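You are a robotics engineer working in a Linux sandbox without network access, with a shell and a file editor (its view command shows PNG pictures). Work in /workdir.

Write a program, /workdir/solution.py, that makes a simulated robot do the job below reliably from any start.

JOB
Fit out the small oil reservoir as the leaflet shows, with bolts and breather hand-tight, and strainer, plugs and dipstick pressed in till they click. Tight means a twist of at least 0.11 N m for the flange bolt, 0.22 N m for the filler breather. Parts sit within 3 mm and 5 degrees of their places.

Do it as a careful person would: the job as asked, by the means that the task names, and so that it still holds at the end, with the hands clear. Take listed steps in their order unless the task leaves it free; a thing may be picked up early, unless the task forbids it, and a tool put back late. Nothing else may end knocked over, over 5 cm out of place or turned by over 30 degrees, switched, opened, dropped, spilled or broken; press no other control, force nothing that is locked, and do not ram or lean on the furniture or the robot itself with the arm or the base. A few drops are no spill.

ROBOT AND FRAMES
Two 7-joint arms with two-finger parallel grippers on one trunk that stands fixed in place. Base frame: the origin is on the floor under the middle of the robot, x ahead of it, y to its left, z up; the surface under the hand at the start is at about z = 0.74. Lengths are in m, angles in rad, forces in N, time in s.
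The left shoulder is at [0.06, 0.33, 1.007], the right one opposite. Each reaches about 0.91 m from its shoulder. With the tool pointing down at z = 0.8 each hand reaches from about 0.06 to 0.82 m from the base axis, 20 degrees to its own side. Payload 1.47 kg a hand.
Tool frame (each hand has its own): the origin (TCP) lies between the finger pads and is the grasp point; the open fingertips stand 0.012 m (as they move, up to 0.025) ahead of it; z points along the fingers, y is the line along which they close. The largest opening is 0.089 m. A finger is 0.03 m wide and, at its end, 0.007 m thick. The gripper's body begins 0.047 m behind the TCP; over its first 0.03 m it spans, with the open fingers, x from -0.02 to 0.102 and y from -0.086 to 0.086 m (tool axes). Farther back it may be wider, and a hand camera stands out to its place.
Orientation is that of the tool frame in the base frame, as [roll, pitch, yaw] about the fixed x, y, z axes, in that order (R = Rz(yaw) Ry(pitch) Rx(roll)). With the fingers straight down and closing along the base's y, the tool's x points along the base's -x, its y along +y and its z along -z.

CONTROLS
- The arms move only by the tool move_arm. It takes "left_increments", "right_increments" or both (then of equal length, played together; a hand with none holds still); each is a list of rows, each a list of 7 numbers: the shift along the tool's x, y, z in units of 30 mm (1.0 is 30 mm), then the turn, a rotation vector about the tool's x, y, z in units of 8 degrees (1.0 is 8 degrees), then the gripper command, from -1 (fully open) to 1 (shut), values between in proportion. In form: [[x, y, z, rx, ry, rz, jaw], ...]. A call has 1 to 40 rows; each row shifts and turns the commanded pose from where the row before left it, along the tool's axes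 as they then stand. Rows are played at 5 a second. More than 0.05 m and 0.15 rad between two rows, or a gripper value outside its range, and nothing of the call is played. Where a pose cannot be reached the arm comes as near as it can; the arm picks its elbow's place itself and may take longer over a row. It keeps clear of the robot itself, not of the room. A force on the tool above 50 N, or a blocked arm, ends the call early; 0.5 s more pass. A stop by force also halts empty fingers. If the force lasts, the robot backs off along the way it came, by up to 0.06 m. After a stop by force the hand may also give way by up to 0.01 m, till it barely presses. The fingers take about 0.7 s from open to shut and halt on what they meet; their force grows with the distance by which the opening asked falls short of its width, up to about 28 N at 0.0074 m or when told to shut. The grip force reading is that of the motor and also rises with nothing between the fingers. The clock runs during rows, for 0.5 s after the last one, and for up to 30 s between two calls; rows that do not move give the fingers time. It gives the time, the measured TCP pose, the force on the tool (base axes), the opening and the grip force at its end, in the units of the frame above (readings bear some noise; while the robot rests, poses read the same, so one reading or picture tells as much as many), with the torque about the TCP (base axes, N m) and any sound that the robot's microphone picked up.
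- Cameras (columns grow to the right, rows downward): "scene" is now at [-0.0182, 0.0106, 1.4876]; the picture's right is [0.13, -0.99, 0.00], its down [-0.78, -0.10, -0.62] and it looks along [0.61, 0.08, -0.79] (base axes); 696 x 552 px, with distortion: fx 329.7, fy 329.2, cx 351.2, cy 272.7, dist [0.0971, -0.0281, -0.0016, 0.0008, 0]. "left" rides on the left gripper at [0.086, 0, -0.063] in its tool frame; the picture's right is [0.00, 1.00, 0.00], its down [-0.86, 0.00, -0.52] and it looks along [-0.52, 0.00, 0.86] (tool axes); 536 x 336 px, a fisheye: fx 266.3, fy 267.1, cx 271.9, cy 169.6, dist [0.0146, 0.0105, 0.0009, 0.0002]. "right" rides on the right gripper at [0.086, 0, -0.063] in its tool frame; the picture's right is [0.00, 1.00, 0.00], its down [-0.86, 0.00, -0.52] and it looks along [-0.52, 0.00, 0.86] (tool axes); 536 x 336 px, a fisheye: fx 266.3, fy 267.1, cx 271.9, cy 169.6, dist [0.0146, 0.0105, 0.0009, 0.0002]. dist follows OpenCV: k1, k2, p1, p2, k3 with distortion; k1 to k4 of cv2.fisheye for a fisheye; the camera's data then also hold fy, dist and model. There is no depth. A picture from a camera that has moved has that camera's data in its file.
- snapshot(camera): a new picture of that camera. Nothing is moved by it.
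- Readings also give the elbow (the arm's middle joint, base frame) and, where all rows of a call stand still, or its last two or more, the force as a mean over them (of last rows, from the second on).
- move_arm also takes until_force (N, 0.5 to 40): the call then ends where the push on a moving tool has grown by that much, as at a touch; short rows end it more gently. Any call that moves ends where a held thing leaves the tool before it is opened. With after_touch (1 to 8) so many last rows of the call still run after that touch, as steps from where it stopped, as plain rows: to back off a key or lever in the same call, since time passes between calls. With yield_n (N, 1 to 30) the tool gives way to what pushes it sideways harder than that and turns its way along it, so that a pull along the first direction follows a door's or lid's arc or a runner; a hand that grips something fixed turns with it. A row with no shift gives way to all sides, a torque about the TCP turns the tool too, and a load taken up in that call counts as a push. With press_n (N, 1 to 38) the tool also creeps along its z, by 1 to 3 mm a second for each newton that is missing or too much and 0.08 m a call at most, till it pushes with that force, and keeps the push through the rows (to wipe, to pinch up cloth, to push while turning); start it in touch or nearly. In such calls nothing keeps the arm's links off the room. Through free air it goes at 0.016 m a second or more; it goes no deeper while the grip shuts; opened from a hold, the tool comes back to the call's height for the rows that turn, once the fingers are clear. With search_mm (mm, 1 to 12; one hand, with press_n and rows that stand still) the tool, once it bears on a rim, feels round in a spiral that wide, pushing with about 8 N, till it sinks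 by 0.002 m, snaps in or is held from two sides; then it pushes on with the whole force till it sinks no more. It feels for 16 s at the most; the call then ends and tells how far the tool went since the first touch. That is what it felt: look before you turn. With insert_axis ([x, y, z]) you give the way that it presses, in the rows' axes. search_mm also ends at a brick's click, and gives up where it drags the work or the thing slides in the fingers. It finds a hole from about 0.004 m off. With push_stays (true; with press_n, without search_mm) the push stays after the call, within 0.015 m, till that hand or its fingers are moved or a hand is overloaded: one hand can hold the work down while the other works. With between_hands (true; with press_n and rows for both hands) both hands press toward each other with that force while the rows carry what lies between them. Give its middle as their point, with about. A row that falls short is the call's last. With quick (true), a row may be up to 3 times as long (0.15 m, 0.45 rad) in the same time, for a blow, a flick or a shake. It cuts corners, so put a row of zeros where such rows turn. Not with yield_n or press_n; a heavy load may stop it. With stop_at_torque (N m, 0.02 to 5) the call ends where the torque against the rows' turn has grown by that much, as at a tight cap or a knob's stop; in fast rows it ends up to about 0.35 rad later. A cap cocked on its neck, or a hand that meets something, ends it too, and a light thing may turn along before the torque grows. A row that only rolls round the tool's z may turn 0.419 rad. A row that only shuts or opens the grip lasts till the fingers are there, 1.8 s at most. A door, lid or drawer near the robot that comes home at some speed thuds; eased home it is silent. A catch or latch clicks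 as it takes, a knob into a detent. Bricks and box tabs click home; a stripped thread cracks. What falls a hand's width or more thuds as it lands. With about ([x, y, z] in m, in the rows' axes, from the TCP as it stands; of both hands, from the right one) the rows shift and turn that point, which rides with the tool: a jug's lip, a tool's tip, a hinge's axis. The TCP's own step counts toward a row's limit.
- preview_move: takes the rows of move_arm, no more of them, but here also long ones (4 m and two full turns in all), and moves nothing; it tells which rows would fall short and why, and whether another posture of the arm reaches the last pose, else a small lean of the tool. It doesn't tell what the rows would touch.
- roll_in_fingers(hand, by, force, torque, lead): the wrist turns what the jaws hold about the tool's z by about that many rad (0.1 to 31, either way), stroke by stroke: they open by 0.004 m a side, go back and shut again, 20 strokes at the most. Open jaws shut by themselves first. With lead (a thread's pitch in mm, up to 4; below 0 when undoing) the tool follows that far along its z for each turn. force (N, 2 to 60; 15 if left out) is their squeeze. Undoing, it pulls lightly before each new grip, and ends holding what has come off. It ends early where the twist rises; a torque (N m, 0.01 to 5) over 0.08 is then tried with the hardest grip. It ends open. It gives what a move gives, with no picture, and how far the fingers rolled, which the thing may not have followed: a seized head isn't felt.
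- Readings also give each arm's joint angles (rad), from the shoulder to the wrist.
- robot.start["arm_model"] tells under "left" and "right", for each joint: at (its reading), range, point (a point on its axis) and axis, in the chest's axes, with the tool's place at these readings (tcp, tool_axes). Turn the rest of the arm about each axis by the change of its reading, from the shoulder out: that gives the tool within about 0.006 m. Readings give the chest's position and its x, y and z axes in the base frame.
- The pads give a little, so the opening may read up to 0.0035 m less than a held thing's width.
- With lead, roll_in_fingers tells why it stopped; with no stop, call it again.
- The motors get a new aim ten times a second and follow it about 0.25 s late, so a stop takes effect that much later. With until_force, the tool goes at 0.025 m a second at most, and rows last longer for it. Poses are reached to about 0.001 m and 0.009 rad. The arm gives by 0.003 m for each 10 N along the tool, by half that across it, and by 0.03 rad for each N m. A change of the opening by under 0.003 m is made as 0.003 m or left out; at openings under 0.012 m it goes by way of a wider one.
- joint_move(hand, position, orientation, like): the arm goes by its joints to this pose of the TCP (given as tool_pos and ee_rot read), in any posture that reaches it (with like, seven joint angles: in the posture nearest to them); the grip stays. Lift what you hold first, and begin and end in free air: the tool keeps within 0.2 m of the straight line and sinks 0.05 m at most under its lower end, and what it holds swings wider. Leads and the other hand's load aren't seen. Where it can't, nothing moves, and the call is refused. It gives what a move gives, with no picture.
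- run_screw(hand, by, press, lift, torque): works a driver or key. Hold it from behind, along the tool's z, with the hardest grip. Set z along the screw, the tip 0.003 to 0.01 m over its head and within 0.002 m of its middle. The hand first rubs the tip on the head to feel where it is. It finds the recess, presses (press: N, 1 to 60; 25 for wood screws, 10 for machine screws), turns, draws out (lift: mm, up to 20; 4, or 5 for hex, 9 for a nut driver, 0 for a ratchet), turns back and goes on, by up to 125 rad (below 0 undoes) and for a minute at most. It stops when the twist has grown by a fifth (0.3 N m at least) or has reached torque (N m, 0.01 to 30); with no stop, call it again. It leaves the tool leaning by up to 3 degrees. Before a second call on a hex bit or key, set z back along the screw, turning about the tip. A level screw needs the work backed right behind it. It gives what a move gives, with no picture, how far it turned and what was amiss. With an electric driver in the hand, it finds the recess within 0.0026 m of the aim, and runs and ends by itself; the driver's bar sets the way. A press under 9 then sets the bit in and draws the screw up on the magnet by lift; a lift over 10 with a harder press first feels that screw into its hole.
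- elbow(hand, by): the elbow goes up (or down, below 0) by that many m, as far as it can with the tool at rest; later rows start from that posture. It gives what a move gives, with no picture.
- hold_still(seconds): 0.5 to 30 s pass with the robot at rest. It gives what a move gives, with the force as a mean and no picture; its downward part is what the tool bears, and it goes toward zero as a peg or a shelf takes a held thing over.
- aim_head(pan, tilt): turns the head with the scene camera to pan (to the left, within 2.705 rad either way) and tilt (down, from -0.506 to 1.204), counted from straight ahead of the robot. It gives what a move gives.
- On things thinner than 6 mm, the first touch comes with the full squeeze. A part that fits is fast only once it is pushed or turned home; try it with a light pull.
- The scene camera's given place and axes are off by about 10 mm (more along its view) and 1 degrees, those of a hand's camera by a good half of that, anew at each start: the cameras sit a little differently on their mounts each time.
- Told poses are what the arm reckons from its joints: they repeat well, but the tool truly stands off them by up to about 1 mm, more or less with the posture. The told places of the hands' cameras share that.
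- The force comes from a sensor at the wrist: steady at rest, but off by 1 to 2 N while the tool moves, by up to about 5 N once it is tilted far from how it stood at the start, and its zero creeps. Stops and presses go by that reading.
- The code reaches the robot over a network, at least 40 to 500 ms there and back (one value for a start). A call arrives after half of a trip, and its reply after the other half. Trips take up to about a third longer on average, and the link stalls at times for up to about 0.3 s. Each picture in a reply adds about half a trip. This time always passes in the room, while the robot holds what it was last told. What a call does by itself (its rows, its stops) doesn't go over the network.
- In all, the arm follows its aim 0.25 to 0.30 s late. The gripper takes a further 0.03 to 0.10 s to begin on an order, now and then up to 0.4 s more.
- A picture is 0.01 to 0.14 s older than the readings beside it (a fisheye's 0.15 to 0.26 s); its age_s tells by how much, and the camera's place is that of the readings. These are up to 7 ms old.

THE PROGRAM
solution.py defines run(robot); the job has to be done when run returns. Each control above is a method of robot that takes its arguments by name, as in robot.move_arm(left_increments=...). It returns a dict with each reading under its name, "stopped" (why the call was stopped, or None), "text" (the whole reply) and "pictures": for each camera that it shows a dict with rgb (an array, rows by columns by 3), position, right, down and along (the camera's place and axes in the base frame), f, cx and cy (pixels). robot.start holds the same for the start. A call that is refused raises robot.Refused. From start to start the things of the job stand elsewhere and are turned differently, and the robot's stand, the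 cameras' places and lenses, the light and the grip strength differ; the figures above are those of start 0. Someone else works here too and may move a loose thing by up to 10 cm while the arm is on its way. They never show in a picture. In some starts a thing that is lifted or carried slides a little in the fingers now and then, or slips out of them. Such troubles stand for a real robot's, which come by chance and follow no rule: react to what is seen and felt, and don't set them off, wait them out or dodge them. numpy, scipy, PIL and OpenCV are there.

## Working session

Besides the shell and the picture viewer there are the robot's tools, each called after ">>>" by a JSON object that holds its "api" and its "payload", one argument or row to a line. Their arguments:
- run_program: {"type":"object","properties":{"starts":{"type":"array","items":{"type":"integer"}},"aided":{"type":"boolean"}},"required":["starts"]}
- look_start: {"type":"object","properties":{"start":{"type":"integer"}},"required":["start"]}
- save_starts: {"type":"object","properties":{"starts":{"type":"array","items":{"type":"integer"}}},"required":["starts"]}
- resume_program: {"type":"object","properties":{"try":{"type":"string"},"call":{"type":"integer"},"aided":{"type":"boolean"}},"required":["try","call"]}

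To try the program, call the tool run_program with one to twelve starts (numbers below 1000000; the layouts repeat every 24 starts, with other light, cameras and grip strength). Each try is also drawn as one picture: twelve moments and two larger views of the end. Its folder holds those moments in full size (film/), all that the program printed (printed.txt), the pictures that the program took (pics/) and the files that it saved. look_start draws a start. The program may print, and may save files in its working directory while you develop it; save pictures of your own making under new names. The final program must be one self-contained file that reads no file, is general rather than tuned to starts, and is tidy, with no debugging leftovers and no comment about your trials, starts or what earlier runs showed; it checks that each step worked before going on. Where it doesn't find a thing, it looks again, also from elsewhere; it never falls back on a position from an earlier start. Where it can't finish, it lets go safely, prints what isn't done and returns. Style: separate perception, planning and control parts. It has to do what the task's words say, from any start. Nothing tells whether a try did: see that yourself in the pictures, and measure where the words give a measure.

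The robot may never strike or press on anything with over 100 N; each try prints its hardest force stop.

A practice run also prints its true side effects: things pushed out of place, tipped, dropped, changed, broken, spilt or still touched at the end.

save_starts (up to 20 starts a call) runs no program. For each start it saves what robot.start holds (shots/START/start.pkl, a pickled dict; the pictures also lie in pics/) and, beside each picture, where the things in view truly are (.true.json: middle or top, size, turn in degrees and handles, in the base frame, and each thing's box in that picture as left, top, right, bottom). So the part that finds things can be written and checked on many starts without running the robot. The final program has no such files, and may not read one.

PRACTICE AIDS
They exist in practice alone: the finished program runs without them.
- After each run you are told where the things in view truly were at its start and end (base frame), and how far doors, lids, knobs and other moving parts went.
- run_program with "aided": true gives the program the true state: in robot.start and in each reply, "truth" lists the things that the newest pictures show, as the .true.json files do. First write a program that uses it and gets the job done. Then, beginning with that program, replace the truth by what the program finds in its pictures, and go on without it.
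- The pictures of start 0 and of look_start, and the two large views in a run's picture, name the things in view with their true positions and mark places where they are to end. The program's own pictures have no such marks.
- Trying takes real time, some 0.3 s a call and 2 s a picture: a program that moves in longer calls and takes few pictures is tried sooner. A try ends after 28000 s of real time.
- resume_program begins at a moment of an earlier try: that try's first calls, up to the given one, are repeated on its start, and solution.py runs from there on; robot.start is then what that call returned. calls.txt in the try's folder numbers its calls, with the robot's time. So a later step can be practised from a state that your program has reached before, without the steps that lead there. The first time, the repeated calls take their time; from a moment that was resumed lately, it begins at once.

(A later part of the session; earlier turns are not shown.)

```bash
cd /workdir && cat src/e_planning.py src/b_shapes.py
```

```text
# ======================================================================================
# Planning
# ======================================================================================

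APPROACH = 0.09     # how far the hands are drawn back before and after a handover
DETOUR = 2.0        # the cost of standing a part on the bench and taking it again

# Where things may stand that have not been found yet, in the reservoir's axes.
UNSEEN_PARTS = Shape([block(-400, 600, -800, 800, -136, -5)], step=1)
UNSEEN_LEAFLET = Shape([block(190, 600, -800, 800, -136, 135)], step=1)


class Arm:
    """One arm's kinematics, with the elbow kept up."""
    FREE = [0, 1, 3, 4, 5, 6]
    MAX_SWING = 165 * DEG       # of the heading, from straight away from the shoulder

    def __init__(self, name, start):
        model = start["arm_model"][name]
        chest = Frame(np.array(start["chest position"]), np.array(start["chest axes"]).T)
        self.name, self.zero, self.limits = name, np.array(model["at"]), np.array(model["range"])
        self.points, self.axes = chest.out(np.array(model["point"])), unit(np.array(model["axis"]) @ chest.axes.T)
        self.tool = chest @ Frame(np.array(model["tcp"]), Rotation.from_matrix(np.array(model["tool_axes"]).T).as_matrix())
        self.shoulder, self.sense = self.points[0], np.sign(self.axes[0, 2])
        self.side = np.sign(self.shoulder[1])

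    def outward(self, points):
        return bearing(points[..., :3] - self.shoulder)

    def swing(self, poses):
        return wrap(poses[..., 3] - self.outward(poses))

    def distance(self, point):
        return np.linalg.norm((point[..., :3] - self.shoulder)[..., :2], axis=-1)

    def forward(self, angles):
        """The TCP, the tool's axes, and each joint's point and axis, for rows of joint angles."""
        turns = turn(((angles - self.zero)[..., None] * self.axes).reshape(-1, 3)).reshape(-1, 7, 3, 3)
        axes, shift = np.tile(np.eye(3), (len(angles), 1, 1)), np.zeros((len(angles), 3))
        joint_points, joint_axes = [], []
        for i in range(7):
            joint_points.append(axes @ self.points[i] + shift)
            joint_axes.append(axes @ self.axes[i])
            axes = axes @ turns[:, i]
            shift = joint_points[-1] - axes @ self.points[i]
        return axes @ self.tool.at + shift, axes @ self.tool.axes, np.stack(joint_points, 1), np.stack(joint_axes, 1)

    def solve(self, poses):
        """Joint angles for these poses, and the strain of each (infinite where out of reach)."""
        wanted = tool_axes(poses)
        angles = np.tile([0, 0.3, 0, 1.8, 0, 1.1, 0], (len(poses), 1))
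        angles[:, 0], angles[:, 6] = self.sense * self.outward(poses), -self.sense * self.swing(poses)
        low, high = self.limits.T + [[0.08], [-0.08]]
        low[3], low[5] = 0.62, 0.2      # short of the stretched arm and the stretched wrist
        todo = np.arange(len(poses))
        for _ in range(18):
            at, axes, joint_points, joint_axes = self.forward(angles[todo])
            error = np.c_[poses[todo, :3] - at, 0.15 * np.cross(axes, wanted[todo], axis=1).sum(2)]
            off = np.linalg.norm(error, axis=1) > 0.5 * MM
            slopes = np.concatenate([np.cross(joint_axes, at[:, None] - joint_points), 0.3 * joint_axes], 2)
            slopes, todo = slopes[off][:, self.FREE], todo[off]
            if not len(todo):
                break
            step = np.linalg.solve(slopes @ slopes.transpose(0, 2, 1) + 1e-4 * np.eye(6), slopes @ error[off, :, None])[..., 0]
            angles[todo[:, None], self.FREE] += step * 0.5 / np.maximum(np.abs(step).max(1, keepdims=True), 0.5)
            angles = np.clip(angles, low, high)
        strain = (2 * np.maximum(1.0 - angles[:, 3], 0) + np.maximum(angles[:, 3] - 2.7, 0)
                  + 2 * np.maximum(0.45 - angles[:, 5], 0) + np.maximum(np.abs(angles[:, 6]) - 2.3, 0))
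        strain[todo] = np.inf
        strain[np.abs(self.swing(poses)) > self.MAX_SWING] = np.inf
        return angles, strain

    def forearm(self, angles):
        """Points on the underside of the wrist and forearm."""
        joints = self.forward(angles)[2]
        middles = joints[:, 5, None] + np.linspace(0, 1, 6)[:, None] * (joints[:, 3] - joints[:, 5])[:, None]
        ball = np.vstack([ring(60, -15, count=8), ring(35, -50, count=6), [[0, 0, -0.06]]])
        return (middles[:, :, None] + ball).reshape(len(angles), -1, 3)


class Terrain:
    """How high things stand over each spot, padded by each of MARGINS (sideways, upward, over the bench)."""
    CELL, CORNER, CELLS = 2.5 * MM, np.array([-0.05, -0.95]), (520, 760)
    TIGHT, SNUG, EASY, WIDE = range(4)
    MARGINS = np.array([(0, 0.8, -1), (5, 2, 1.5), (10, 4, 3), (17.5, 20, 25)]) * MM

    def __init__(self, bench, obstacles):
        self.bench = bench
        tops = np.zeros(self.CELLS, np.float32)
        pieces = [frame.out(solid.corners) for shape, frame in obstacles for solid in shape.solids]
        for corners in sorted(pieces, key=lambda corners: corners[:, 2].max()):
            cells = np.round((corners[:, :2] - self.CORNER) / self.CELL).astype(np.int32)
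            cv2.fillConvexPoly(tops, cv2.convexHull(cells[:, ::-1].copy()), float(corners[:, 2].max()))
        self.layers = []
        for sideways, upward, over_bench in self.MARGINS:
            disc = cv2.getStructuringElement(cv2.MORPH_ELLIPSE, (2 * round(sideways / self.CELL) + 1,) * 2)
            self.layers.append(np.maximum(cv2.dilate(tops, disc) + upward, bench + over_bench))

    def height(self, points, layer):
        i, j = (np.clip((points[..., k] - self.CORNER[k]) / self.CELL + 0.5, 0, self.CELLS[k] - 1).astype(np.int32)
                for k in (0, 1))
        return self.layers[layer][i, j]

    def room(self, points, layer):
        """The least height of each set of points over the terrain; below 0 they run into it."""
        return (points[..., 2] - self.height(points, layer)).min(-1)

    def rise_needed(self, poses, cloud):
        """How far each pose has to be raised for this cloud (tool axes) to travel freely."""
        return np.maximum(-self.room(clouds_at(poses, cloud), self.WIDE), 0)


def clouds_at(poses, cloud):
    return (cloud.astype(np.float32) @ tool_axes(poses).astype(np.float32).transpose(0, 2, 1)
            + poses[:, None, :3].astype(np.float32))


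def plan_route(arm, terrain, start, goal, cloud):
    """The poses of a way from over `start` to over `goal` that clears the terrain.

    The start's heading is counted on from the bearing of the arm, so that it tells the way round.
    """
    def with_swing(pose, swing):
        return np.r_[pose[:3], swing, pose[4]]

    def drawn_in(pose, distance):
        nearer = pose.copy()
        nearer[:2] = (arm.shoulder + level(arm.outward(pose)) * min(distance, arm.distance(pose)))[:2]
        return nearer

    first, last = with_swing(start, start[3] - arm.outward(start)), with_swing(goal, arm.swing(goal))
    middle = (first + last) / 2
    level_middle = middle * [1, 1, 1, 1, 0]
    best = None
    for stops in ([], [drawn_in(middle, 0.55)], [drawn_in(level_middle, 0.5)],
                  [drawn_in(first, arm.distance(first) - 0.12), drawn_in(last, arm.distance(last) - 0.12)]):
        corners = [first, *stops, last]
        poses = np.vstack([np.linspace(a, b, 2 + int(np.linalg.norm((b - a) * [1, 1, 1, 0.13, 0.3]) / 0.012))[:-1]
                           for a, b in zip(corners, corners[1:])] + [last])
        poses[:, 3] += arm.outward(poses)
        poses[:, 2] = upper_hull(ndimage.maximum_filter1d(poses[:, 2] + terrain.rise_needed(poses, cloud), 3))
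        misses = np.isinf(arm.solve(poses[::2])[1]).sum()
        if best is None or misses < best[0]:
            best = misses, poses
        if not misses:
            break
    return best[1]


def upper_hull(values):
    """The lowest arch that lies over all these values."""
    knots = [0]
    while knots[-1] < len(values) - 1:
        rest = np.arange(knots[-1] + 1, len(values))
        knots.append(rest[np.argmax((values[rest] - values[knots[-1]]) / (rest - knots[-1]))])
    return np.interp(np.arange(len(values)), knots, values[knots])


def plan_view(arm, terrain, now, target, distance, slant, earlier=(), sightlines=None):
    """A pose from which the hand's camera shows the target, from another side than `earlier` eyes."""
    swing, lean, scale, aside = grid(span(-160, 160, 20) * DEG, span(-15, 45, 15) * DEG,
                                     [1, 1.3, 1.7], np.array([0, -14, 14]) * DEG).T
    dip = CAMERA_DIP + aside
    local = CAMERA_AT + distance * scale[:, None] * np.c_[-np.sin(dip), 0 * dip, np.cos(dip)]
    poses = poses_holding(local, target, arm.outward(target) + swing, lean)
    eyes = poses[:, :3] + tool_axes(poses) @ CAMERA_AT
    towards = unit(eyes - target)
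    cost = (1.5 * np.abs(np.arccos(towards[:, 2]) - slant) + 1.5 * (scale - 1) + np.abs(aside) + 0.4 * np.abs(lean)
            + 0.1 * np.abs(arm.swing(poses) - arm.swing(now)) + 0.5 * np.linalg.norm(poses[:, :3] - now[:3], axis=1))
    for eye in earlier:
        cost += 3 * np.maximum(45 * DEG - np.arccos(np.clip(towards @ unit(eye - target), -1, 1)), 0)
    rays = target + span(0.02, 0.2, 0.01)[:, None] * towards[:, None]
    cost += 4 * ((sightlines or terrain).room(rays, Terrain.SNUG) < 0)
    angles, strain = arm.solve(poses)
    for i in np.argsort(cost + strain):
        if np.isinf(strain[i]):
            break
        if (not terrain.rise_needed(poses[[i]], hand_cloud(89))[0]
                and terrain.room(arm.forearm(angles[[i]]), Terrain.WIDE)[0] > 0):
            return poses[i]
    return None



# ======================================================================================
# The known shapes (their measures in mm)
# ======================================================================================

BOLT_HOLES = [(50.8, 46.8), (-50.8, -46.8), (50.8, -46.8), (-50.8, 46.8)]    # crosswise
DOWELS = [(55, 0), (-55, 0)]
BLUE_PORT, RED_PORT, DIPSTICK_PORT = (43.8, -103.8), (-43.8, -103.8), (0, 103.7)
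BENCH_BELOW_FLANGE = 136 * MM

# The reservoir's origin is the middle of its flange's face. It is bolted to the bench.
BENCH_TOP = block(-250, 440, -600, 600, -137, -136).top
FLANGE = block(-66, 66, -62, 62, -5, 0)
PORTS = [drum(14.2, -5, 7.3, *BLUE_PORT), drum(11.8, -5, 7.3, *RED_PORT), drum(10.5, -5, 10.4, *DIPSTICK_PORT)]
FEET = [solid for x in (-77.5, 77.5) for y in (-148, 148)
        for solid in (block(x - 13, x + 13, y - 13, y + 13, -136, -132), drum(9, -132, -124, x, y))]
TANK = Shape(
    [FLANGE, *PORTS, *FEET, *(drum(3, 0, 13.4, *at) for at in DOWELS), block(-88, 88, -135, 135, -136, -5),
     block(-99, -88, -12, 12, -136, -105), block(-26, 26, 135, 148, -100, -35)],
    drawn=[],
    marks=[FLANGE.top, ring(42, 0), *(ring(5.1, 0, *at) for at in BOLT_HOLES), *(port.top for port in PORTS),
           ring(9.7, 7.3, *BLUE_PORT), ring(7.2, 7.3, *RED_PORT), ring(7.9, 10.4, *DIPSTICK_PORT),
           ring(20.3, -4.9, *BLUE_PORT), ring(17.9, -4.9, *RED_PORT)], step=3 * MM)


@dataclass(frozen=True, eq=False)
class Grip:
    """A stretch of a thing, along its axis, that the pads may close on."""
    middle: np.ndarray
    length: float
    width: float
    spins: tuple = ()       # the thing's turns, from the hand's heading, at which it fits the pads; none if round
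    give: float = 4 * MM    # by how much the jaws may shut beyond its width

    @property
    def widest(self):
        """Its width across the corners, if it is a hexagon."""
        return self.width * (1.155 if len(self.spins) == 6 else 1)


def stretch(z0, z1, width, spins=(), x=0):
    return Grip(np.array([x, 0, (z0 + z1) / 2]) * MM, (z1 - z0) * MM, width * MM, tuple(spins))


@dataclass(frozen=True, eq=False)
class Kind:
    """A sort of loose thing. Its origin is half way up its axis."""
    name: str
    shape: Shape
    tint: tuple                         # how its colour differs from the bench's, see View.tints
    painted: slice = field(default_factory=lambda: slice(None))     # the solids that have this colour
    period: float = 0                   # the turn about its axis after which it looks the same; 0 if round
    tilts: tuple = (0,)                 # of its axis, in the ways that it can rest
    lift: float = 0                     # how high it stands on its own support
    grips: tuple = ()                   # by which it is fitted
    low_grips: tuple = ()               # by which it is handed over when it does not stand upright

    @cached_property
    def half_height(self):
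        return -self.shape.corners[:, 2].min()

    @cached_property
    def paint(self):
        return np.vstack([solid.corners for solid in self.shape.solids[self.painted]])

    @cached_property
    def anchor(self):
        """The middle of its painted part."""
        return (self.paint.min(0) + self.paint.max(0)) / 2

    @cached_property
    def radius(self):
        """Of its painted part, round its axis."""
        return np.linalg.norm((self.paint - self.anchor)[:, :2], axis=1).max()

    @cached_property
    def swatches(self):
        """Points at which its colour is sure to show."""
        points = Shape(self.shape.solids[self.painted], step=self.shape.step).samples[0]
        return points + unit(self.anchor - points) * (2.5 * MM + 0.05 * self.radius)


def plate_holes(z):
    return [*(ring(5.5, z, *at) for at in BOLT_HOLES), *(ring(3.6, z, *at) for at in DOWELS)]


def plug(name, tint, shank, collar, knob):
    return Kind(name, Shape([drum(shank, -12, -2.3), drum(collar, -2.3, 0), drum(knob, 0, 12)]), tint,
                tilts=(0, 97.6 * DEG, np.pi), grips=(stretch(0, 12, 2 * knob),), low_grips=(stretch(-12, -2.3, 2 * shank),))


def leaflet_slice(z0, z1):
    """A layer of the leaflet, which leans back on its prop."""
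    return Solid(*(block(-210, 210, -96.5 + 0.504 * (z + 132.5), 96.5, z, z + 1).bottom for z in (z0, z1)))


STEEL = (-0.34, 0.09)
FLATS = np.arange(6) * 60 * DEG
STRAINER = Kind(
    "strainer", Shape([drum(21, -40, -22), drum(20.3, -22, 18), drum(21, 18, 23.5), hexagon(22, 23.5, 40)],
                      [ring(10, -40)], step=3 * MM),
    STEEL, period=60 * DEG, tilts=(0, 90 * DEG, np.pi),
    grips=(stretch(23.5, 40, 22, FLATS),), low_grips=(stretch(-19, 13, 42, FLATS),))
GASKET = Kind(
    "gasket", Shape([block(-66, 66, -62, 62, -1.5, 1.5)], [ring(42, 1.5), *plate_holes(1.5)], step=4 * MM),
    (0.26, 0.03), period=np.pi, lift=14 * MM,
    grips=tuple(stretch(-4, 3, 26.8, (-90 * DEG, 90 * DEG), x) for x in (-52.6, 52.6)))
COVER = Kind(
    "cover", Shape([block(-66, 66, -62, 62, -13, -10), drum(16.5, -10, 13)],
                   [ring(12, 13), ring(27, -9), *plate_holes(-10)], step=4 * MM),
    STEEL, slice(1), np.pi, grips=(stretch(-6, 13, 33),))
BOLT = Kind(
    "bolt", Shape([drum(3.3, -11.75, -8, top_radius=5), drum(5, -8, -0.25), drum(10.5, -0.25, 1.75),
                   hexagon(17, 1.75, 11.75)]),
    STEEL, slice(2, 4), 60 * DEG, (0, 101 * DEG, np.pi),
    grips=(stretch(1.75, 11.75, 17, FLATS),), low_grips=(stretch(-9, -0.25, 10, FLATS),))
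SCREEN = Kind(
    "screen", Shape([drum(10.3, -18, 10), drum(15.2, 10, 17)], [ring(10, 17)]),
    (0.6, -0.41), tilts=(0, 79 * DEG, np.pi), grips=(stretch(10, 17, 30.4),), low_grips=(stretch(-18, 6, 20.6),))
BREATHER = Kind(
    "breather", Shape([drum(24, -23, -2.3), hexagon(45.6, -2.3, 13), drum(21, 13, 19), drum(21, 19, 23, top_radius=18)],
                      [ring(14, 23)], step=3 * MM),
    STEEL, slice(1, 4), 60 * DEG, (0, 90 * DEG, np.pi),
    grips=(stretch(-2.3, 13, 45.6, FLATS),), low_grips=(stretch(-23, -6, 48, FLATS),))
BLUE_PLUG = plug("blue plug", (-1.35, 0.26), 9.2, 13.8, 12.2)
RED_PLUG = plug("red plug", (0.95, 1.1), 6.5, 11.3, 9.7)
DIPSTICK = Kind(
    "dipstick", Shape([drum(2.5, -56, 22), drum(7.5, 22, 32), drum(11, 32, 35), drum(10, 35, 50),
                       drum(12, 50, 54.5), drum(12, 54.5, 56, top_radius=10.7)]),
    (0.93, -0.9), slice(2, 6), tilts=(0, 87 * DEG), lift=12 * MM,
    grips=(stretch(44, 55, 24),), low_grips=(stretch(22, 32, 15),))
STAND = Kind("dipstick stand", Shape([drum(29, -50, -40), drum(10.5, -40, 50)], step=3 * MM), STEEL, slice(1))
HOLDER = Kind("holder", Shape([block(-90, 90, -46, 46, -11, 11)],
                              [*(ring(6, 11, x, -22) for x in (-66, -22, 22, 66)), ring(8.3, 11, -44, 24),
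                               ring(10.8, 11, 22, 24)], step=5 * MM), (0.085, -0.012), period=2 * np.pi)
REST = Kind("gasket rest", Shape([block(-72, 72, 26, 40, -7, 7), block(-72, 72, -40, -26, -7, 7),
                                  block(-9, 9, -26, 26, -7, -2)]), HOLDER.tint)
LEAFLET = Kind("leaflet", Shape([block(-210, 210, -95, -50, -132.5, -132), *map(leaflet_slice, *np.add.outer(
    [0, 26.5], np.arange(-132.5, 132, 26.5)))], drawn=[], step=10 * MM, marks=[np.array(
        [[-210, -96.5, -132.5], [210, -96.5, -132.5], [210, 37, 132.5], [-210, 37, 132.5]]) * MM]),
    STEEL, slice(1), 2 * np.pi)


@dataclass(frozen=True, eq=False)
class Seat:
    """Where a part goes, in the reservoir's axes. Heights are those of the part over its home."""
    kind: Kind
    home: np.ndarray
    bears: float            # at this height it first bears, once it has found its way in
    clear: float            # at this height it is clear of everything beneath it
    max_lean: float         # of the hand that brings it
    well: float = 0         # how far the fingers may dip below the flange's face
    keyed: bool = False     # it goes on square with the flange
    on_cover: bool = False
    clicks: bool = False
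    tight: float = 0        # the twist (N m) that it has to be screwed to
    lead: float = 0         # of its thread, for each turn

    def height(self, turned):
        """How high the part stands once it has been screwed in by this angle."""
        return self.bears - self.lead * turned / (2 * np.pi)


def seat(kind, x, y, z, bears, clear, max_lean, well=0, **fastening):
    return Seat(kind, np.array([x, y, z]) * MM, bears * MM, clear * MM, max_lean * DEG, well * MM, **fastening)


LEAFLET_STEPS = [
    [seat(STRAINER, 0, 0, -44, 4, 98, 12, well=24, clicks=True)],
    [seat(GASKET, 0, 0, 1.5, 4, 14, 6, well=8, keyed=True)],
    [seat(COVER, 0, 0, 16, 0, 11, 25, keyed=True)],
    [seat(BOLT, *hole, 6, 4.5, 12, 30, on_cover=True, tight=0.11, lead=1.5 * MM) for hole in BOLT_HOLES],
    [seat(SCREEN, 0, 0, 19, 0, 28, 35, on_cover=True)],
    [seat(BREATHER, 0, 0, 40, 4, 20, 30, on_cover=True, tight=0.22, lead=2 * MM)],
    [seat(BLUE_PLUG, *BLUE_PORT, 10, 9, 9.5, 20, clicks=True), seat(RED_PLUG, *RED_PORT, 10, 9, 9.5, 20, clicks=True)],
    [seat(DIPSTICK, *DIPSTICK_PORT, -22, 1, 89, 45, clicks=True)]]

# The gripper, in its tool frame.
OPENING = 88.7 * MM
CAMERA_AT = np.array([0.086, 0.0, -0.063])
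CAMERA_DIP = 31.2 * DEG


def fingertip(gap):
    """How far the fingertips stand ahead of the TCP at this opening."""
    return np.sqrt(0.055 ** 2 - (gap / 2 - 0.0089) ** 2) - 0.02984


@lru_cache(maxsize=None)
def fingers(gap_mm):
    """The fingers and their linkage, as the hand's camera sees them."""
    inner, tip, outer = gap_mm / 2, fingertip(gap_mm * MM) / MM, 51 + 0.4 * gap_mm
    pieces = [(15, inner, inner + 7.5, tip - 10, tip), (15, inner, inner + 13, tip - 32, tip - 10),
              (17, inner, inner + 26, -47, tip - 32), (9, inner, outer, -75, tip - 52)]
    return Shape([block(-x, x, *sorted((side * y0, side * y1)), z0, z1)
                  for x, y0, y1, z0, z1 in pieces for side in (-1, 1)], step=0.1)


def skin(solids, step):
    """Points all over the faces of these blocks."""
    points = []
    for solid in solids:
        low, high = solid.corners.min(0), solid.corners.max(0)
        cloud = grid(*(span(a, b, step) for a, b in zip(low, high)))
        points.append(cloud[(np.isclose(cloud, low) | np.isclose(cloud, high)).any(1)])
    return np.vstack(points)


def palm(z, half_x, half_y, squareness):
    """A cross-section of the gripper's body: a rectangle with rounded corners."""
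    rays = level(np.arange(24) * 15 * DEG) * [half_x, half_y, 0]
    return (rays / np.linalg.norm(rays[:, :2] / [half_x, half_y], squareness, axis=1)[:, None] + [0, 0, z]) * MM


# The palm and wrist, the box on the palm's back, and the camera on its bracket.
HAND_BODY = np.vstack([
    palm(-47, 13, 26, 5), *(palm(z, *size, 5) for z, *size in np.linspace([-47, 26, 52], [-152, 37, 47], 9)),
    *(palm(z, 50, 50, 2) for z in span(-300, -165, 20)),
    skin([block(-56, -30, -17, 17, -117, -78), block(64, 105, -14, 14, -100, -55), block(35, 64, -6, 6, -130, -88)], 14 * MM)])


@lru_cache(maxsize=None)
def hand_cloud(gap_mm):
    pieces = fingers(gap_mm).solids
    return np.vstack([skin(pieces[:4], 7.5 * MM), skin(pieces[4:], 14 * MM), HAND_BODY])
```

```bash
cd /workdir && cat src/f_grasping.py
```

```text
def terrain_of(scene, *leaving_out, wary=False):
    """The known things as terrain. A wary one also allows for anything that has not been found."""
    obstacles = scene.solids(*leaving_out)
    if wary:
        obstacles.append((UNSEEN_PARTS, scene.tank))
    if not scene.all(LEAFLET)[0].known:
        obstacles.append((UNSEEN_LEAFLET, scene.tank))
    return Terrain(scene.z, obstacles)


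@dataclass
class Grasp:
    """How a hand holds a part."""
    kind: Kind
    grip: Grip
    held: Frame             # the part in tool axes
    first_lean: float = 0   # of the hand as it took the part

    @property
    def lean(self):
        """The lean of the hand at which the part stands upright."""
        return np.arctan2(self.held.axis[0], -self.held.axis[2])

    @property
    def spin(self):
        """The upright part's turn from the hand's heading."""
        return bearing(tool_axes([0, 0, 0, 0, self.lean]) @ self.held.axes[:, 0])

    @property
    def load(self):
        corners = self.kind.shape.corners[::3] if self.kind.radius < 0.05 else skin(self.kind.shape.solids, 0.01)
        return self.held.out(corners)

    def cloud(self, slack):
        """The hand, both shut on the part and opened by `slack`."""
        return np.vstack([hand_cloud(round((self.grip.width + slack) / MM)),
                          skin(fingers(round(self.grip.width / MM)).solids[:2], 7.5 * MM)])

    def poses(self, point, headings):
        """The tool poses that hold the part upright at this point."""
        return poses_holding(self.held.at, point, np.atleast_1d(headings), self.lean)


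@lru_cache(maxsize=None)
def placements(kind, grip, degrees):
    """Rows of x, z (tool axes) and cost: where on the pads the grip's middle may lie, for this lean of the part."""
    tip, axis = fingertip(grip.width), np.array([np.sin(degrees * DEG), -np.cos(degrees * DEG)])
    spots = grid(span(-0.018, 0.018, 1 * MM), tip - span(-0.003, 0.021, 0.5 * MM))

    def inside_pad(along, across):
        points = spots[:, None] + along[:, None] * axis + across[:, None] * [-axis[1], axis[0]]
        return np.minimum(15 * MM - np.abs(points[..., 0]), tip - points[..., 1])

    along = span(-grip.length / 2, grip.length / 2, 0.25 * MM)
    contact = (inside_pad(along, 0 * along) > 1 * MM).mean(1) * grip.length
    usable = contact > min(0.45 * grip.length, 7 * MM) + (0.008 if grip.length > 0.03 else 0)
    for solid in kind.shape.solids if not grip.middle[0] else ():
        low, high = solid.bottom[0, 2] - grip.middle[2], solid.top[0, 2] - grip.middle[2]
        proud = np.linalg.norm(solid.corners[:, :2], axis=1).max() ** 2 - (grip.width / 2) ** 2
        if proud > 1e-6 and not low < 0 < high:
            along, across = grid(span(low, high, 2 * MM), span(-1, 1, 0.25) * np.sqrt(proud)).T
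            usable &= inside_pad(along, across).max(1) < -1.5 * MM
    ends = (np.array([-1, 1]) * kind.half_height - grip.middle[2]) * axis[1]
    usable &= spots[:, 1] + ends.min() - kind.radius * abs(axis[0]) * bool(kind.low_grips) > -0.040
    costs = 1.5 * (1 - contact / grip.length) + 25 * np.abs(spots[:, 0]) + 5 * (tip - spots[:, 1])
    rows, chosen = np.c_[spots, costs][usable], []
    columns = np.round(rows[:, 0] / (3 * MM))
    for column in np.unique(columns):
        same = rows[columns == column]
        same = same[np.argsort(same[:, 2])]
        depths = np.unique(same[same[:, 1] >= same[0, 1], 1])       # from the best one to the shallowest
        chosen += [same[same[:, 1] == z][0] for z in np.unique(depths[np.linspace(0, len(depths) - 1, 4).astype(int)])]
    return np.reshape(chosen, (-1, 3))


def rate(arm, terrain, poses, cloud, rise=0.05, well=0):
    """The cost of coming down by `rise` to each pose; infinite if it is out of reach or runs into something."""
    costs = np.full(len(poses), np.inf)
    points = clouds_at(raised(poses, well), cloud)
    fits = np.flatnonzero(terrain.room(points, Terrain.TIGHT) >= 0)
    if len(fits):
        angles, strain = arm.solve(np.vstack([poses[fits], raised(poses[fits], rise)]))
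        costs[fits] = (strain.reshape(2, -1).max(0) + 0.03 * np.abs(arm.swing(poses[fits]))
                       + 1.2 * (terrain.room(points[fits], Terrain.SNUG) < 0)
                       + 0.3 * (terrain.room(points[fits], Terrain.EASY) < 0))
        costs[fits[terrain.room(arm.forearm(angles[:len(fits)]), Terrain.EASY) < 0]] = np.inf
    return costs


def cheapest_first(costs, rest_of, batch=150):
    """Yield (cost, index) by rising cost; `rest_of` gives for some indices the part of it that is slow to work out."""
    order, waiting = np.argsort(costs), []
    for first in range(0, len(order), batch):
        some = order[first:first + batch]
        waiting = sorted([*waiting, *zip(costs[some] + rest_of(some), some)])
        bound = costs[order[first + batch]] if first + batch < len(order) else np.inf
        while waiting and waiting[0][0] < bound:
            yield waiting.pop(0)


@dataclass
class Move:
    """A pose of one arm at which it takes or leaves a part."""
    arm: Arm
    pose: np.ndarray
    grasp: Grasp
    cost: float
    slack: float = 10 * MM      # by how much the jaws stand wider than the part


HEADINGS = np.arange(24) * 15 * DEG
LEANS = [0, 5, -5, 10, -10, 15, -15, 20, -20, 25, -25, 30, -30, 37, 45, 52, 60]     # degrees


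def attitudes(frame, grip):
    """The headings from which a resting thing can be gripped, each with the thing's tilt toward it
    and the angle by which the pads miss its flats."""
    if np.sin(frame.tilt) > 0.1:
        return [(bearing(frame.axis), frame.tilt, 0), (bearing(frame.axis) + np.pi, -frame.tilt, 0)]
    if not grip.spins:
        return [(heading, frame.tilt, 0) for heading in HEADINGS]
    misses = np.array([0, -12, 12, -24, 24]) * DEG if grip.widest > grip.width else [0]
    return [(frame.yaw - spin + miss, frame.tilt, abs(miss)) for spin in grip.spins for miss in misses]


def bad_luck(thing, heading):
    """The cost of trying a heading again that has failed."""
    return sum(abs(wrap(heading - failed)) < 20 * DEG for failed in thing.failed)


def picks(arm, terrain, thing, grips, max_lean=np.inf):
    """Yield the ways of taking the thing where it rests, the cheapest first.

    `max_lean` bounds the lean that the hand will need to hold it upright.
    """
    frame, options = thing.frame, []
    for index, grip in enumerate(grips):
        for heading, tilt, miss in attitudes(frame, grip):
            toll, extra = (0.5 + miss, grip.widest - grip.width) if miss else (0, 0)
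            toll += bad_luck(thing, heading)
            options += [(x, 0, z, heading, lean * DEG, toll + cost + abs(lean) * DEG + 0.4 * (slack < 0.02), slack + extra, index)
                        for lean in LEANS if abs(lean * DEG + tilt) <= max_lean
                        for x, z, cost in placements(thing.kind, grip, round(lean + tilt / DEG)) for slack in (0.02, 0.009)]
    if not options:
        return
    options = np.array(options)
    middles = frame.out(np.array([grip.middle for grip in grips]))
    poses = poses_holding(options[:, :3], middles[options[:, 7].astype(int)], options[:, 3], options[:, 4])
    rise = 0.1 if thing.kind is DIPSTICK else 0.05

    def rest_of(some):
        costs = np.zeros(len(some))
        for slack in np.unique(options[some, 6]):
            same = options[some, 6] == slack
            costs[same] = rate(arm, terrain, poses[some[same]], Grasp(thing.kind, grips[0], frame).cloud(slack), rise)
        return costs

    for cost, i in cheapest_first(options[:, 5], rest_of):
        grasp = Grasp(thing.kind, grips[int(options[i, 7])], tool_frame(poses[i]).inverse() @ frame, poses[i, 4])
        yield Move(arm, poses[i], grasp, cost, options[i, 6])


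def free_grasps(kind, max_lean):
    """Every way of holding a part by its fitting grip, with its cost, the cheapest first."""
    grip, grasps = kind.grips[0], []
    for lean in (lean for lean in LEANS if abs(lean) * DEG <= max_lean):
        axes = tool_axes([0, 0, 0, 0, lean * DEG]).T
        grasps += [(cost + abs(lean) * DEG, Grasp(kind, grip, Frame(np.array([x, 0, z]) - axes @ grip.middle, axes)))
                   for x, z, cost in placements(kind, grip, lean)]
    return sorted(grasps, key=lambda pair: pair[0])


def rate_seat(arm, terrain, tank, seat, grasp, headings):
    """The poses that hold the part home on its seat with these headings, and their costs."""
    poses = grasp.poses(tank.out(seat.home), headings)
    return poses, rate(arm, terrain, poses, grasp.cloud(0.011), seat.clear + 0.012, seat.well)


def plan_put(arm, terrain, tank, seat, grasp):
    """The best way of putting the held part on its seat, if there is one."""
    if abs(grasp.lean) > seat.max_lean + 3 * DEG:
        return None
    headings = tank.yaw - grasp.spin + np.array([0, np.pi]) if seat.keyed else HEADINGS
    poses, costs = rate_seat(arm, terrain, tank, seat, grasp, headings)
    best = costs.argmin()
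    return Move(arm, poses[best], grasp, costs[best] + abs(grasp.lean)) if np.isfinite(costs[best]) else None


def best_put(arm, terrain, tank, seat):
    """The best way of putting a part on its seat, with the grasp left free."""
    best = None
    for cost, grasp in free_grasps(seat.kind, seat.max_lean):
        if best and cost > best.cost - 0.3:
            break
        put = plan_put(arm, terrain, tank, replace(seat, keyed=False), grasp)
        if put and (best is None or cost + put.cost < best.cost):
            best = replace(put, cost=cost + put.cost)
    return best


def free_spots(scene, terrain, kind, arms):
    """Seats on the bare bench for standing a part up, handy for these arms, the best first."""
    cells = np.argwhere(np.ones(Terrain.CELLS)[::8, ::8]) * 8
    points = np.c_[Terrain.CORNER + cells * Terrain.CELL, np.full(len(cells), scene.z + kind.half_height)]
    room = ndimage.distance_transform_edt(terrain.layers[Terrain.TIGHT] < scene.z + 3 * MM)[tuple(cells.T)] * Terrain.CELL
    inset = np.array([cv2.pointPolygonTest(np.float32(scene.outline[:, :2]), point[:2], True) for point in points])
    costs = sum(np.abs(arm.distance(points) - 0.45) for arm in arms) - 6 * np.minimum(room - kind.radius, 0.07)
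    usable = np.flatnonzero((room > kind.radius + 0.025) & (inset > kind.radius + 0.05))
    return [Seat(kind, scene.tank.into(points[i]), 0, 0.01, 65 * DEG) for i in usable[np.argsort(costs[usable])][:24:3]]


def plan_set_down(arm, scene, terrain, grasp):
    """A pose at which the held part meets a free spot of the bench: upright, or else as it was taken."""
    lean = grasp.lean if grasp.grip in grasp.kind.grips else grasp.first_lean
    cloud, best = np.vstack([grasp.cloud(0.011), grasp.load]), (np.inf, None)
    for spot in free_spots(scene, terrain, grasp.kind, [arm]):
        poses = poses_holding(grasp.held.at, scene.tank.out(spot.home), HEADINGS, lean)
        poses = raised(poses, scene.z - clouds_at(poses, cloud)[..., 2].min(1))
        costs = rate(arm, terrain, poses, cloud, well=4 * MM)
        if costs.min() < best[0] - 0.3:
            best = costs.min(), poses[costs.argmin()]
    return best[1]


@dataclass
class Handover:
    """The poses at which one hand passes a part to the other."""
    giving: np.ndarray
    taking: np.ndarray
    grasp: Grasp        # of the taking hand
    cost: float


def taking_pose(part, grasp, heading):
    """The tool pose with this heading that has this grasp on the part."""
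    tilt = np.arctan2(part.axis @ level(heading), part.axis[2])
    return poses_holding(grasp.held.at, part.at, [heading], [wrap(grasp.lean - tilt)])[0]


def backed(poses, distance):
    """The poses drawn back along the fingers."""
    return poses - np.concatenate([tool_axes(poses)[..., 2] * distance, np.zeros(np.shape(poses)[:-1] + (2,))], -1)


def plan_handover(giver, taker, terrain, given, taken):
    """Where the giver, holding the part with `given`, can offer it for the taker to get the grasp `taken`."""
    offer, best = grid(span(0.34, 0.5, 0.08), [-0.1, 0, 0.1], terrain.bench + np.array([0.1, 0.16, 0.22, 0.28]),
                       np.array([-110, -90, -70, 70, 90, 110]) * DEG, span(-90, 90, 15) * DEG), None
    for about in (0, np.pi):
        nominal = taking_pose(tool_frame(np.zeros(5)) @ given.held, taken, about)
        mine, theirs = clouds_at(np.zeros((1, 5)), given.cloud(0.02))[0], clouds_at(nominal[None], taken.cloud(0.02))[0]
        if min(KDTree(mine[a]).query(theirs[b])[0].min() - gap for a, b, gap in (
                (slice(None), slice(None), 2.5 * MM), (slice(None), taken.cloud(0.02)[:, 2] < -0.03, 0.015),
                (given.cloud(0.02)[:, 2] < -0.03, slice(None), 0.015))) < 0:
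            continue
        giving = poses_holding(given.held.at, offer[:, :3], offer[:, 3], offer[:, 4])
        leans = wrap(nominal[4] + np.cos(about) * offer[:, 4])
        taking = poses_holding(taken.held.at, offer[:, :3], offer[:, 3] + about, leans)
        apart = (backed(giving, 0.2) - backed(taking, 0.2))[:, 1] * giver.side
        over = offer[:, 2] - terrain.height(offer[:, :3], Terrain.WIDE)
        costs = (0.3 * (offer[:, 4] ** 2 + leans ** 2) + 3 * (offer[:, 2] - terrain.bench) + np.abs(offer[:, 1])
                 + 1.0 * (offer[:, 2] - over > terrain.bench + 0.08))
        usable = np.flatnonzero((apart > 0.2) & (np.abs(leans) < 100 * DEG))

        def rest_of(some):
            total = 0
            for arm, poses, grasp in ((giver, giving[usable[some]], given), (taker, taking[usable[some]], taken)):
                for at in (poses, backed(poses, APPROACH)):
                    blocked = terrain.rise_needed(at, np.vstack([grasp.cloud(0.02), grasp.load])) > 0
                    total = total + np.where(blocked, np.inf, rate(arm, terrain, at, np.zeros((1, 3)), 0.03) / 2)
            return total

        for cost, i in islice(cheapest_first(costs[usable], rest_of, 60), 1):
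            if best is None or cost < best.cost:
                best = Handover(giving[usable[i]], taking[usable[i]], taken, cost)
    return best


@dataclass
class Plan:
    """One trip of a part: to its seat, or to a spot on the bench from where it can get there."""
    pick: Move
    handover: Handover = None
    put: Move = None
    seat: Seat = None

    @property
    def cost(self):
        return self.pick.cost + self.put.cost + (self.handover.cost if self.handover else 0)


def plan_carry(arms, terrain, tank, thing, seat):
    """The cheapest way of taking a part to the seat in one hand."""
    best, puts = None, {}
    for arm in arms:
        for pick in picks(arm, terrain, thing, thing.kind.grips, seat.max_lean):
            if best and pick.cost > best.cost - 0.3:
                break
            grasp = pick.grasp
            key = (arm, *np.round([*grasp.held.at / MM, grasp.lean / DEG, seat.keyed * grasp.spin / DEG]))
            if key not in puts:
                puts[key] = plan_put(arm, terrain, tank, seat, grasp)
                if puts[key] and (best is None or pick.cost + puts[key].cost < best.cost):
                    best = Plan(pick, None, puts[key], seat)
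    return best


def plan_turn_over(giver, terrain, thing, put, seat):
    """The cheapest way of handing a part that is not upright to the arm of `put`."""
    for pick in islice(picks(giver, terrain, thing, thing.kind.low_grips), 40):
        handover = plan_handover(giver, put.arm, terrain, pick.grasp, put.grasp)
        if handover:
            return Plan(pick, handover, put, seat)
    return None


def plan_shift(arms, terrain, thing):
    """The cheapest plain grab, from any side, of a part that rests awkwardly: to move it to where there is room."""
    kind, frame, moves = thing.kind, thing.frame, []
    x, depth, lean = grid(span(-0.009, 0.009, 0.009), span(0.002, 0.014, 0.003), np.array(LEANS) * DEG).T
    points = np.vstack([kind.shape.corners, np.outer(span(-kind.half_height, kind.half_height, 4 * MM), UP)])
    points = (points - kind.anchor) @ frame.axes.T
    for heading in HEADINGS:
        across = level(heading + np.pi / 2)
        sides = points[np.abs(points @ level(heading)) < (0.025 if kind.low_grips else np.inf)] @ across
        middle, width = frame.out(kind.anchor) + across * (sides.min() + sides.max()) / 2, np.ptp(sides)
        if width > OPENING - 0.012:
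            continue
        grasp = Grasp(kind, Grip(frame.into(middle), 0, width, give=width - 3 * MM), frame)
        poses = poses_holding(np.c_[x, 0 * x, fingertip(width) - depth], middle, np.full(len(x), heading), lean)
        for arm in arms:
            costs = (rate(arm, terrain, poses, grasp.cloud(0.01)) + np.abs(lean) + 25 * np.abs(x) + 60 * (0.014 - depth)
                     + 10 * width + bad_luck(thing, heading))
            pose = poses[costs.argmin()]
            moves.append(Move(arm, pose, replace(grasp, held=tool_frame(pose).inverse() @ frame, first_lean=pose[4]),
                              costs.min(), 0.01))
    return min((Plan(move) for move in moves if np.isfinite(move.cost)), key=lambda plan: plan.pick.cost, default=None)


def pairings(arms, scene, seats):
    """Loose parts, each with one of these seats and the arm that is handiest for both; the best first."""
    things = [thing for thing in scene.things if thing.known and not thing.seat and thing.kind in [s.kind for s in seats]]

    def effort(arm, thing, seat):
        reaches = np.array([arm.distance(thing.frame.at), arm.distance(scene.tank.out(seat.home))])
        return (reaches / 0.7) ** 6 @ [1, thing.frame.tilt < 6 * DEG] + 1000 * (thing.kind is not seat.kind)

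    efforts = np.array([effort(arm, thing, seat) for thing in things for seat in seats for arm in arms])
    efforts = efforts.reshape(len(things), len(seats), len(arms))
    pairs = [(things[i].setbacks, efforts[i, j].min(), i, j) for i, j in zip(*linear_sum_assignment(efforts.min(2)))]
    return [(things[i], seats[j], arms[efforts[i, j].argmin()]) for *_, i, j in sorted(pairs) if things[i].kind is seats[j].kind]


def plan_trip(arms, scene, thing, seat):
    """The next trip that brings the part nearer to its seat, if there is one."""
    terrain = terrain_of(scene, thing)
    puts = sorted(filter(None, (best_put(arm, terrain, scene.tank, seat) for arm in arms)), key=lambda put: put.cost)
    if not puts:
        return None

    def trip_to(target, ends):
        plans = [plan_carry([put.arm for put in ends], terrain, scene.tank, thing, target)]
        if thing.frame.tilt > 6 * DEG:
            plans += [plan_turn_over(giver, terrain, thing, put, target) for put in ends for giver in arms if giver is not put.arm]
        return min(filter(None, plans), key=lambda plan: plan.cost, default=None)

    best = trip_to(seat, puts)
    to_beat = best.pick.cost + best.put.cost - puts[0].cost - DETOUR if best else np.inf
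    for arm in arms if to_beat > 0 else ():
        for spot in free_spots(scene, terrain, thing.kind, [arm, puts[0].arm]):
            put = best_put(arm, terrain, scene.tank, spot)
            plan = put and trip_to(spot, [put])
            if plan and plan.pick.cost + plan.put.cost < to_beat:
                best, to_beat = plan, plan.pick.cost + plan.put.cost
            if put:
                break
    if best is None or len(thing.failed) > 2:
        return plan_shift(arms, terrain, thing) or best
    return best


@dataclass
class Strokes:
    """How an arm screws a part in: with this grasp, from the highest heading down to the lowest, again and again."""
    arm: Arm
    grasp: Grasp
    highest: float
    lowest: float
    cost: float


def plan_strokes(arm, terrain, tank, seat):
    """The grasp and the range of headings with which this arm best screws the part in, if it can."""
    headings, best = arm.outward(tank.out(seat.home)) + span(-150, 150, 15) * DEG, None
    for cost, grasp in free_grasps(seat.kind, seat.max_lean):
        if best and cost > best.cost - 0.3:
            break
        costs = rate_seat(arm, terrain, tank, replace(seat, clear=0.02), grasp, headings)[1]
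        for first, last in ((a, b) for a in range(len(costs)) for b in range(a + 6, len(costs))):
            total = cost + abs(grasp.lean) + costs[first:last + 1].max() + 6 / (last - first)
            if np.isfinite(total) and (best is None or total < best.cost):
                best = Strokes(arm, grasp, headings[last], headings[first], total)
    return best


def plan_tap(arm, terrain, points):
    """The best way of bringing the shut fingertips down on one of these points, if there is one."""
    index, headings, leans = grid(np.arange(len(points)), HEADINGS, np.array([0, 12, 24]) * DEG).T
    local = np.c_[-15 * MM * (leans > 0), 0 * leans, np.full(len(leans), fingertip(0))]
    poses = poses_holding(local, points[index.astype(int)], headings, leans)
    costs = rate(arm, terrain, poses, hand_cloud(0), well=8 * MM) + 3 * leans
    return Move(arm, poses[costs.argmin()], None, costs.min()) if np.isfinite(costs.min()) else None
```

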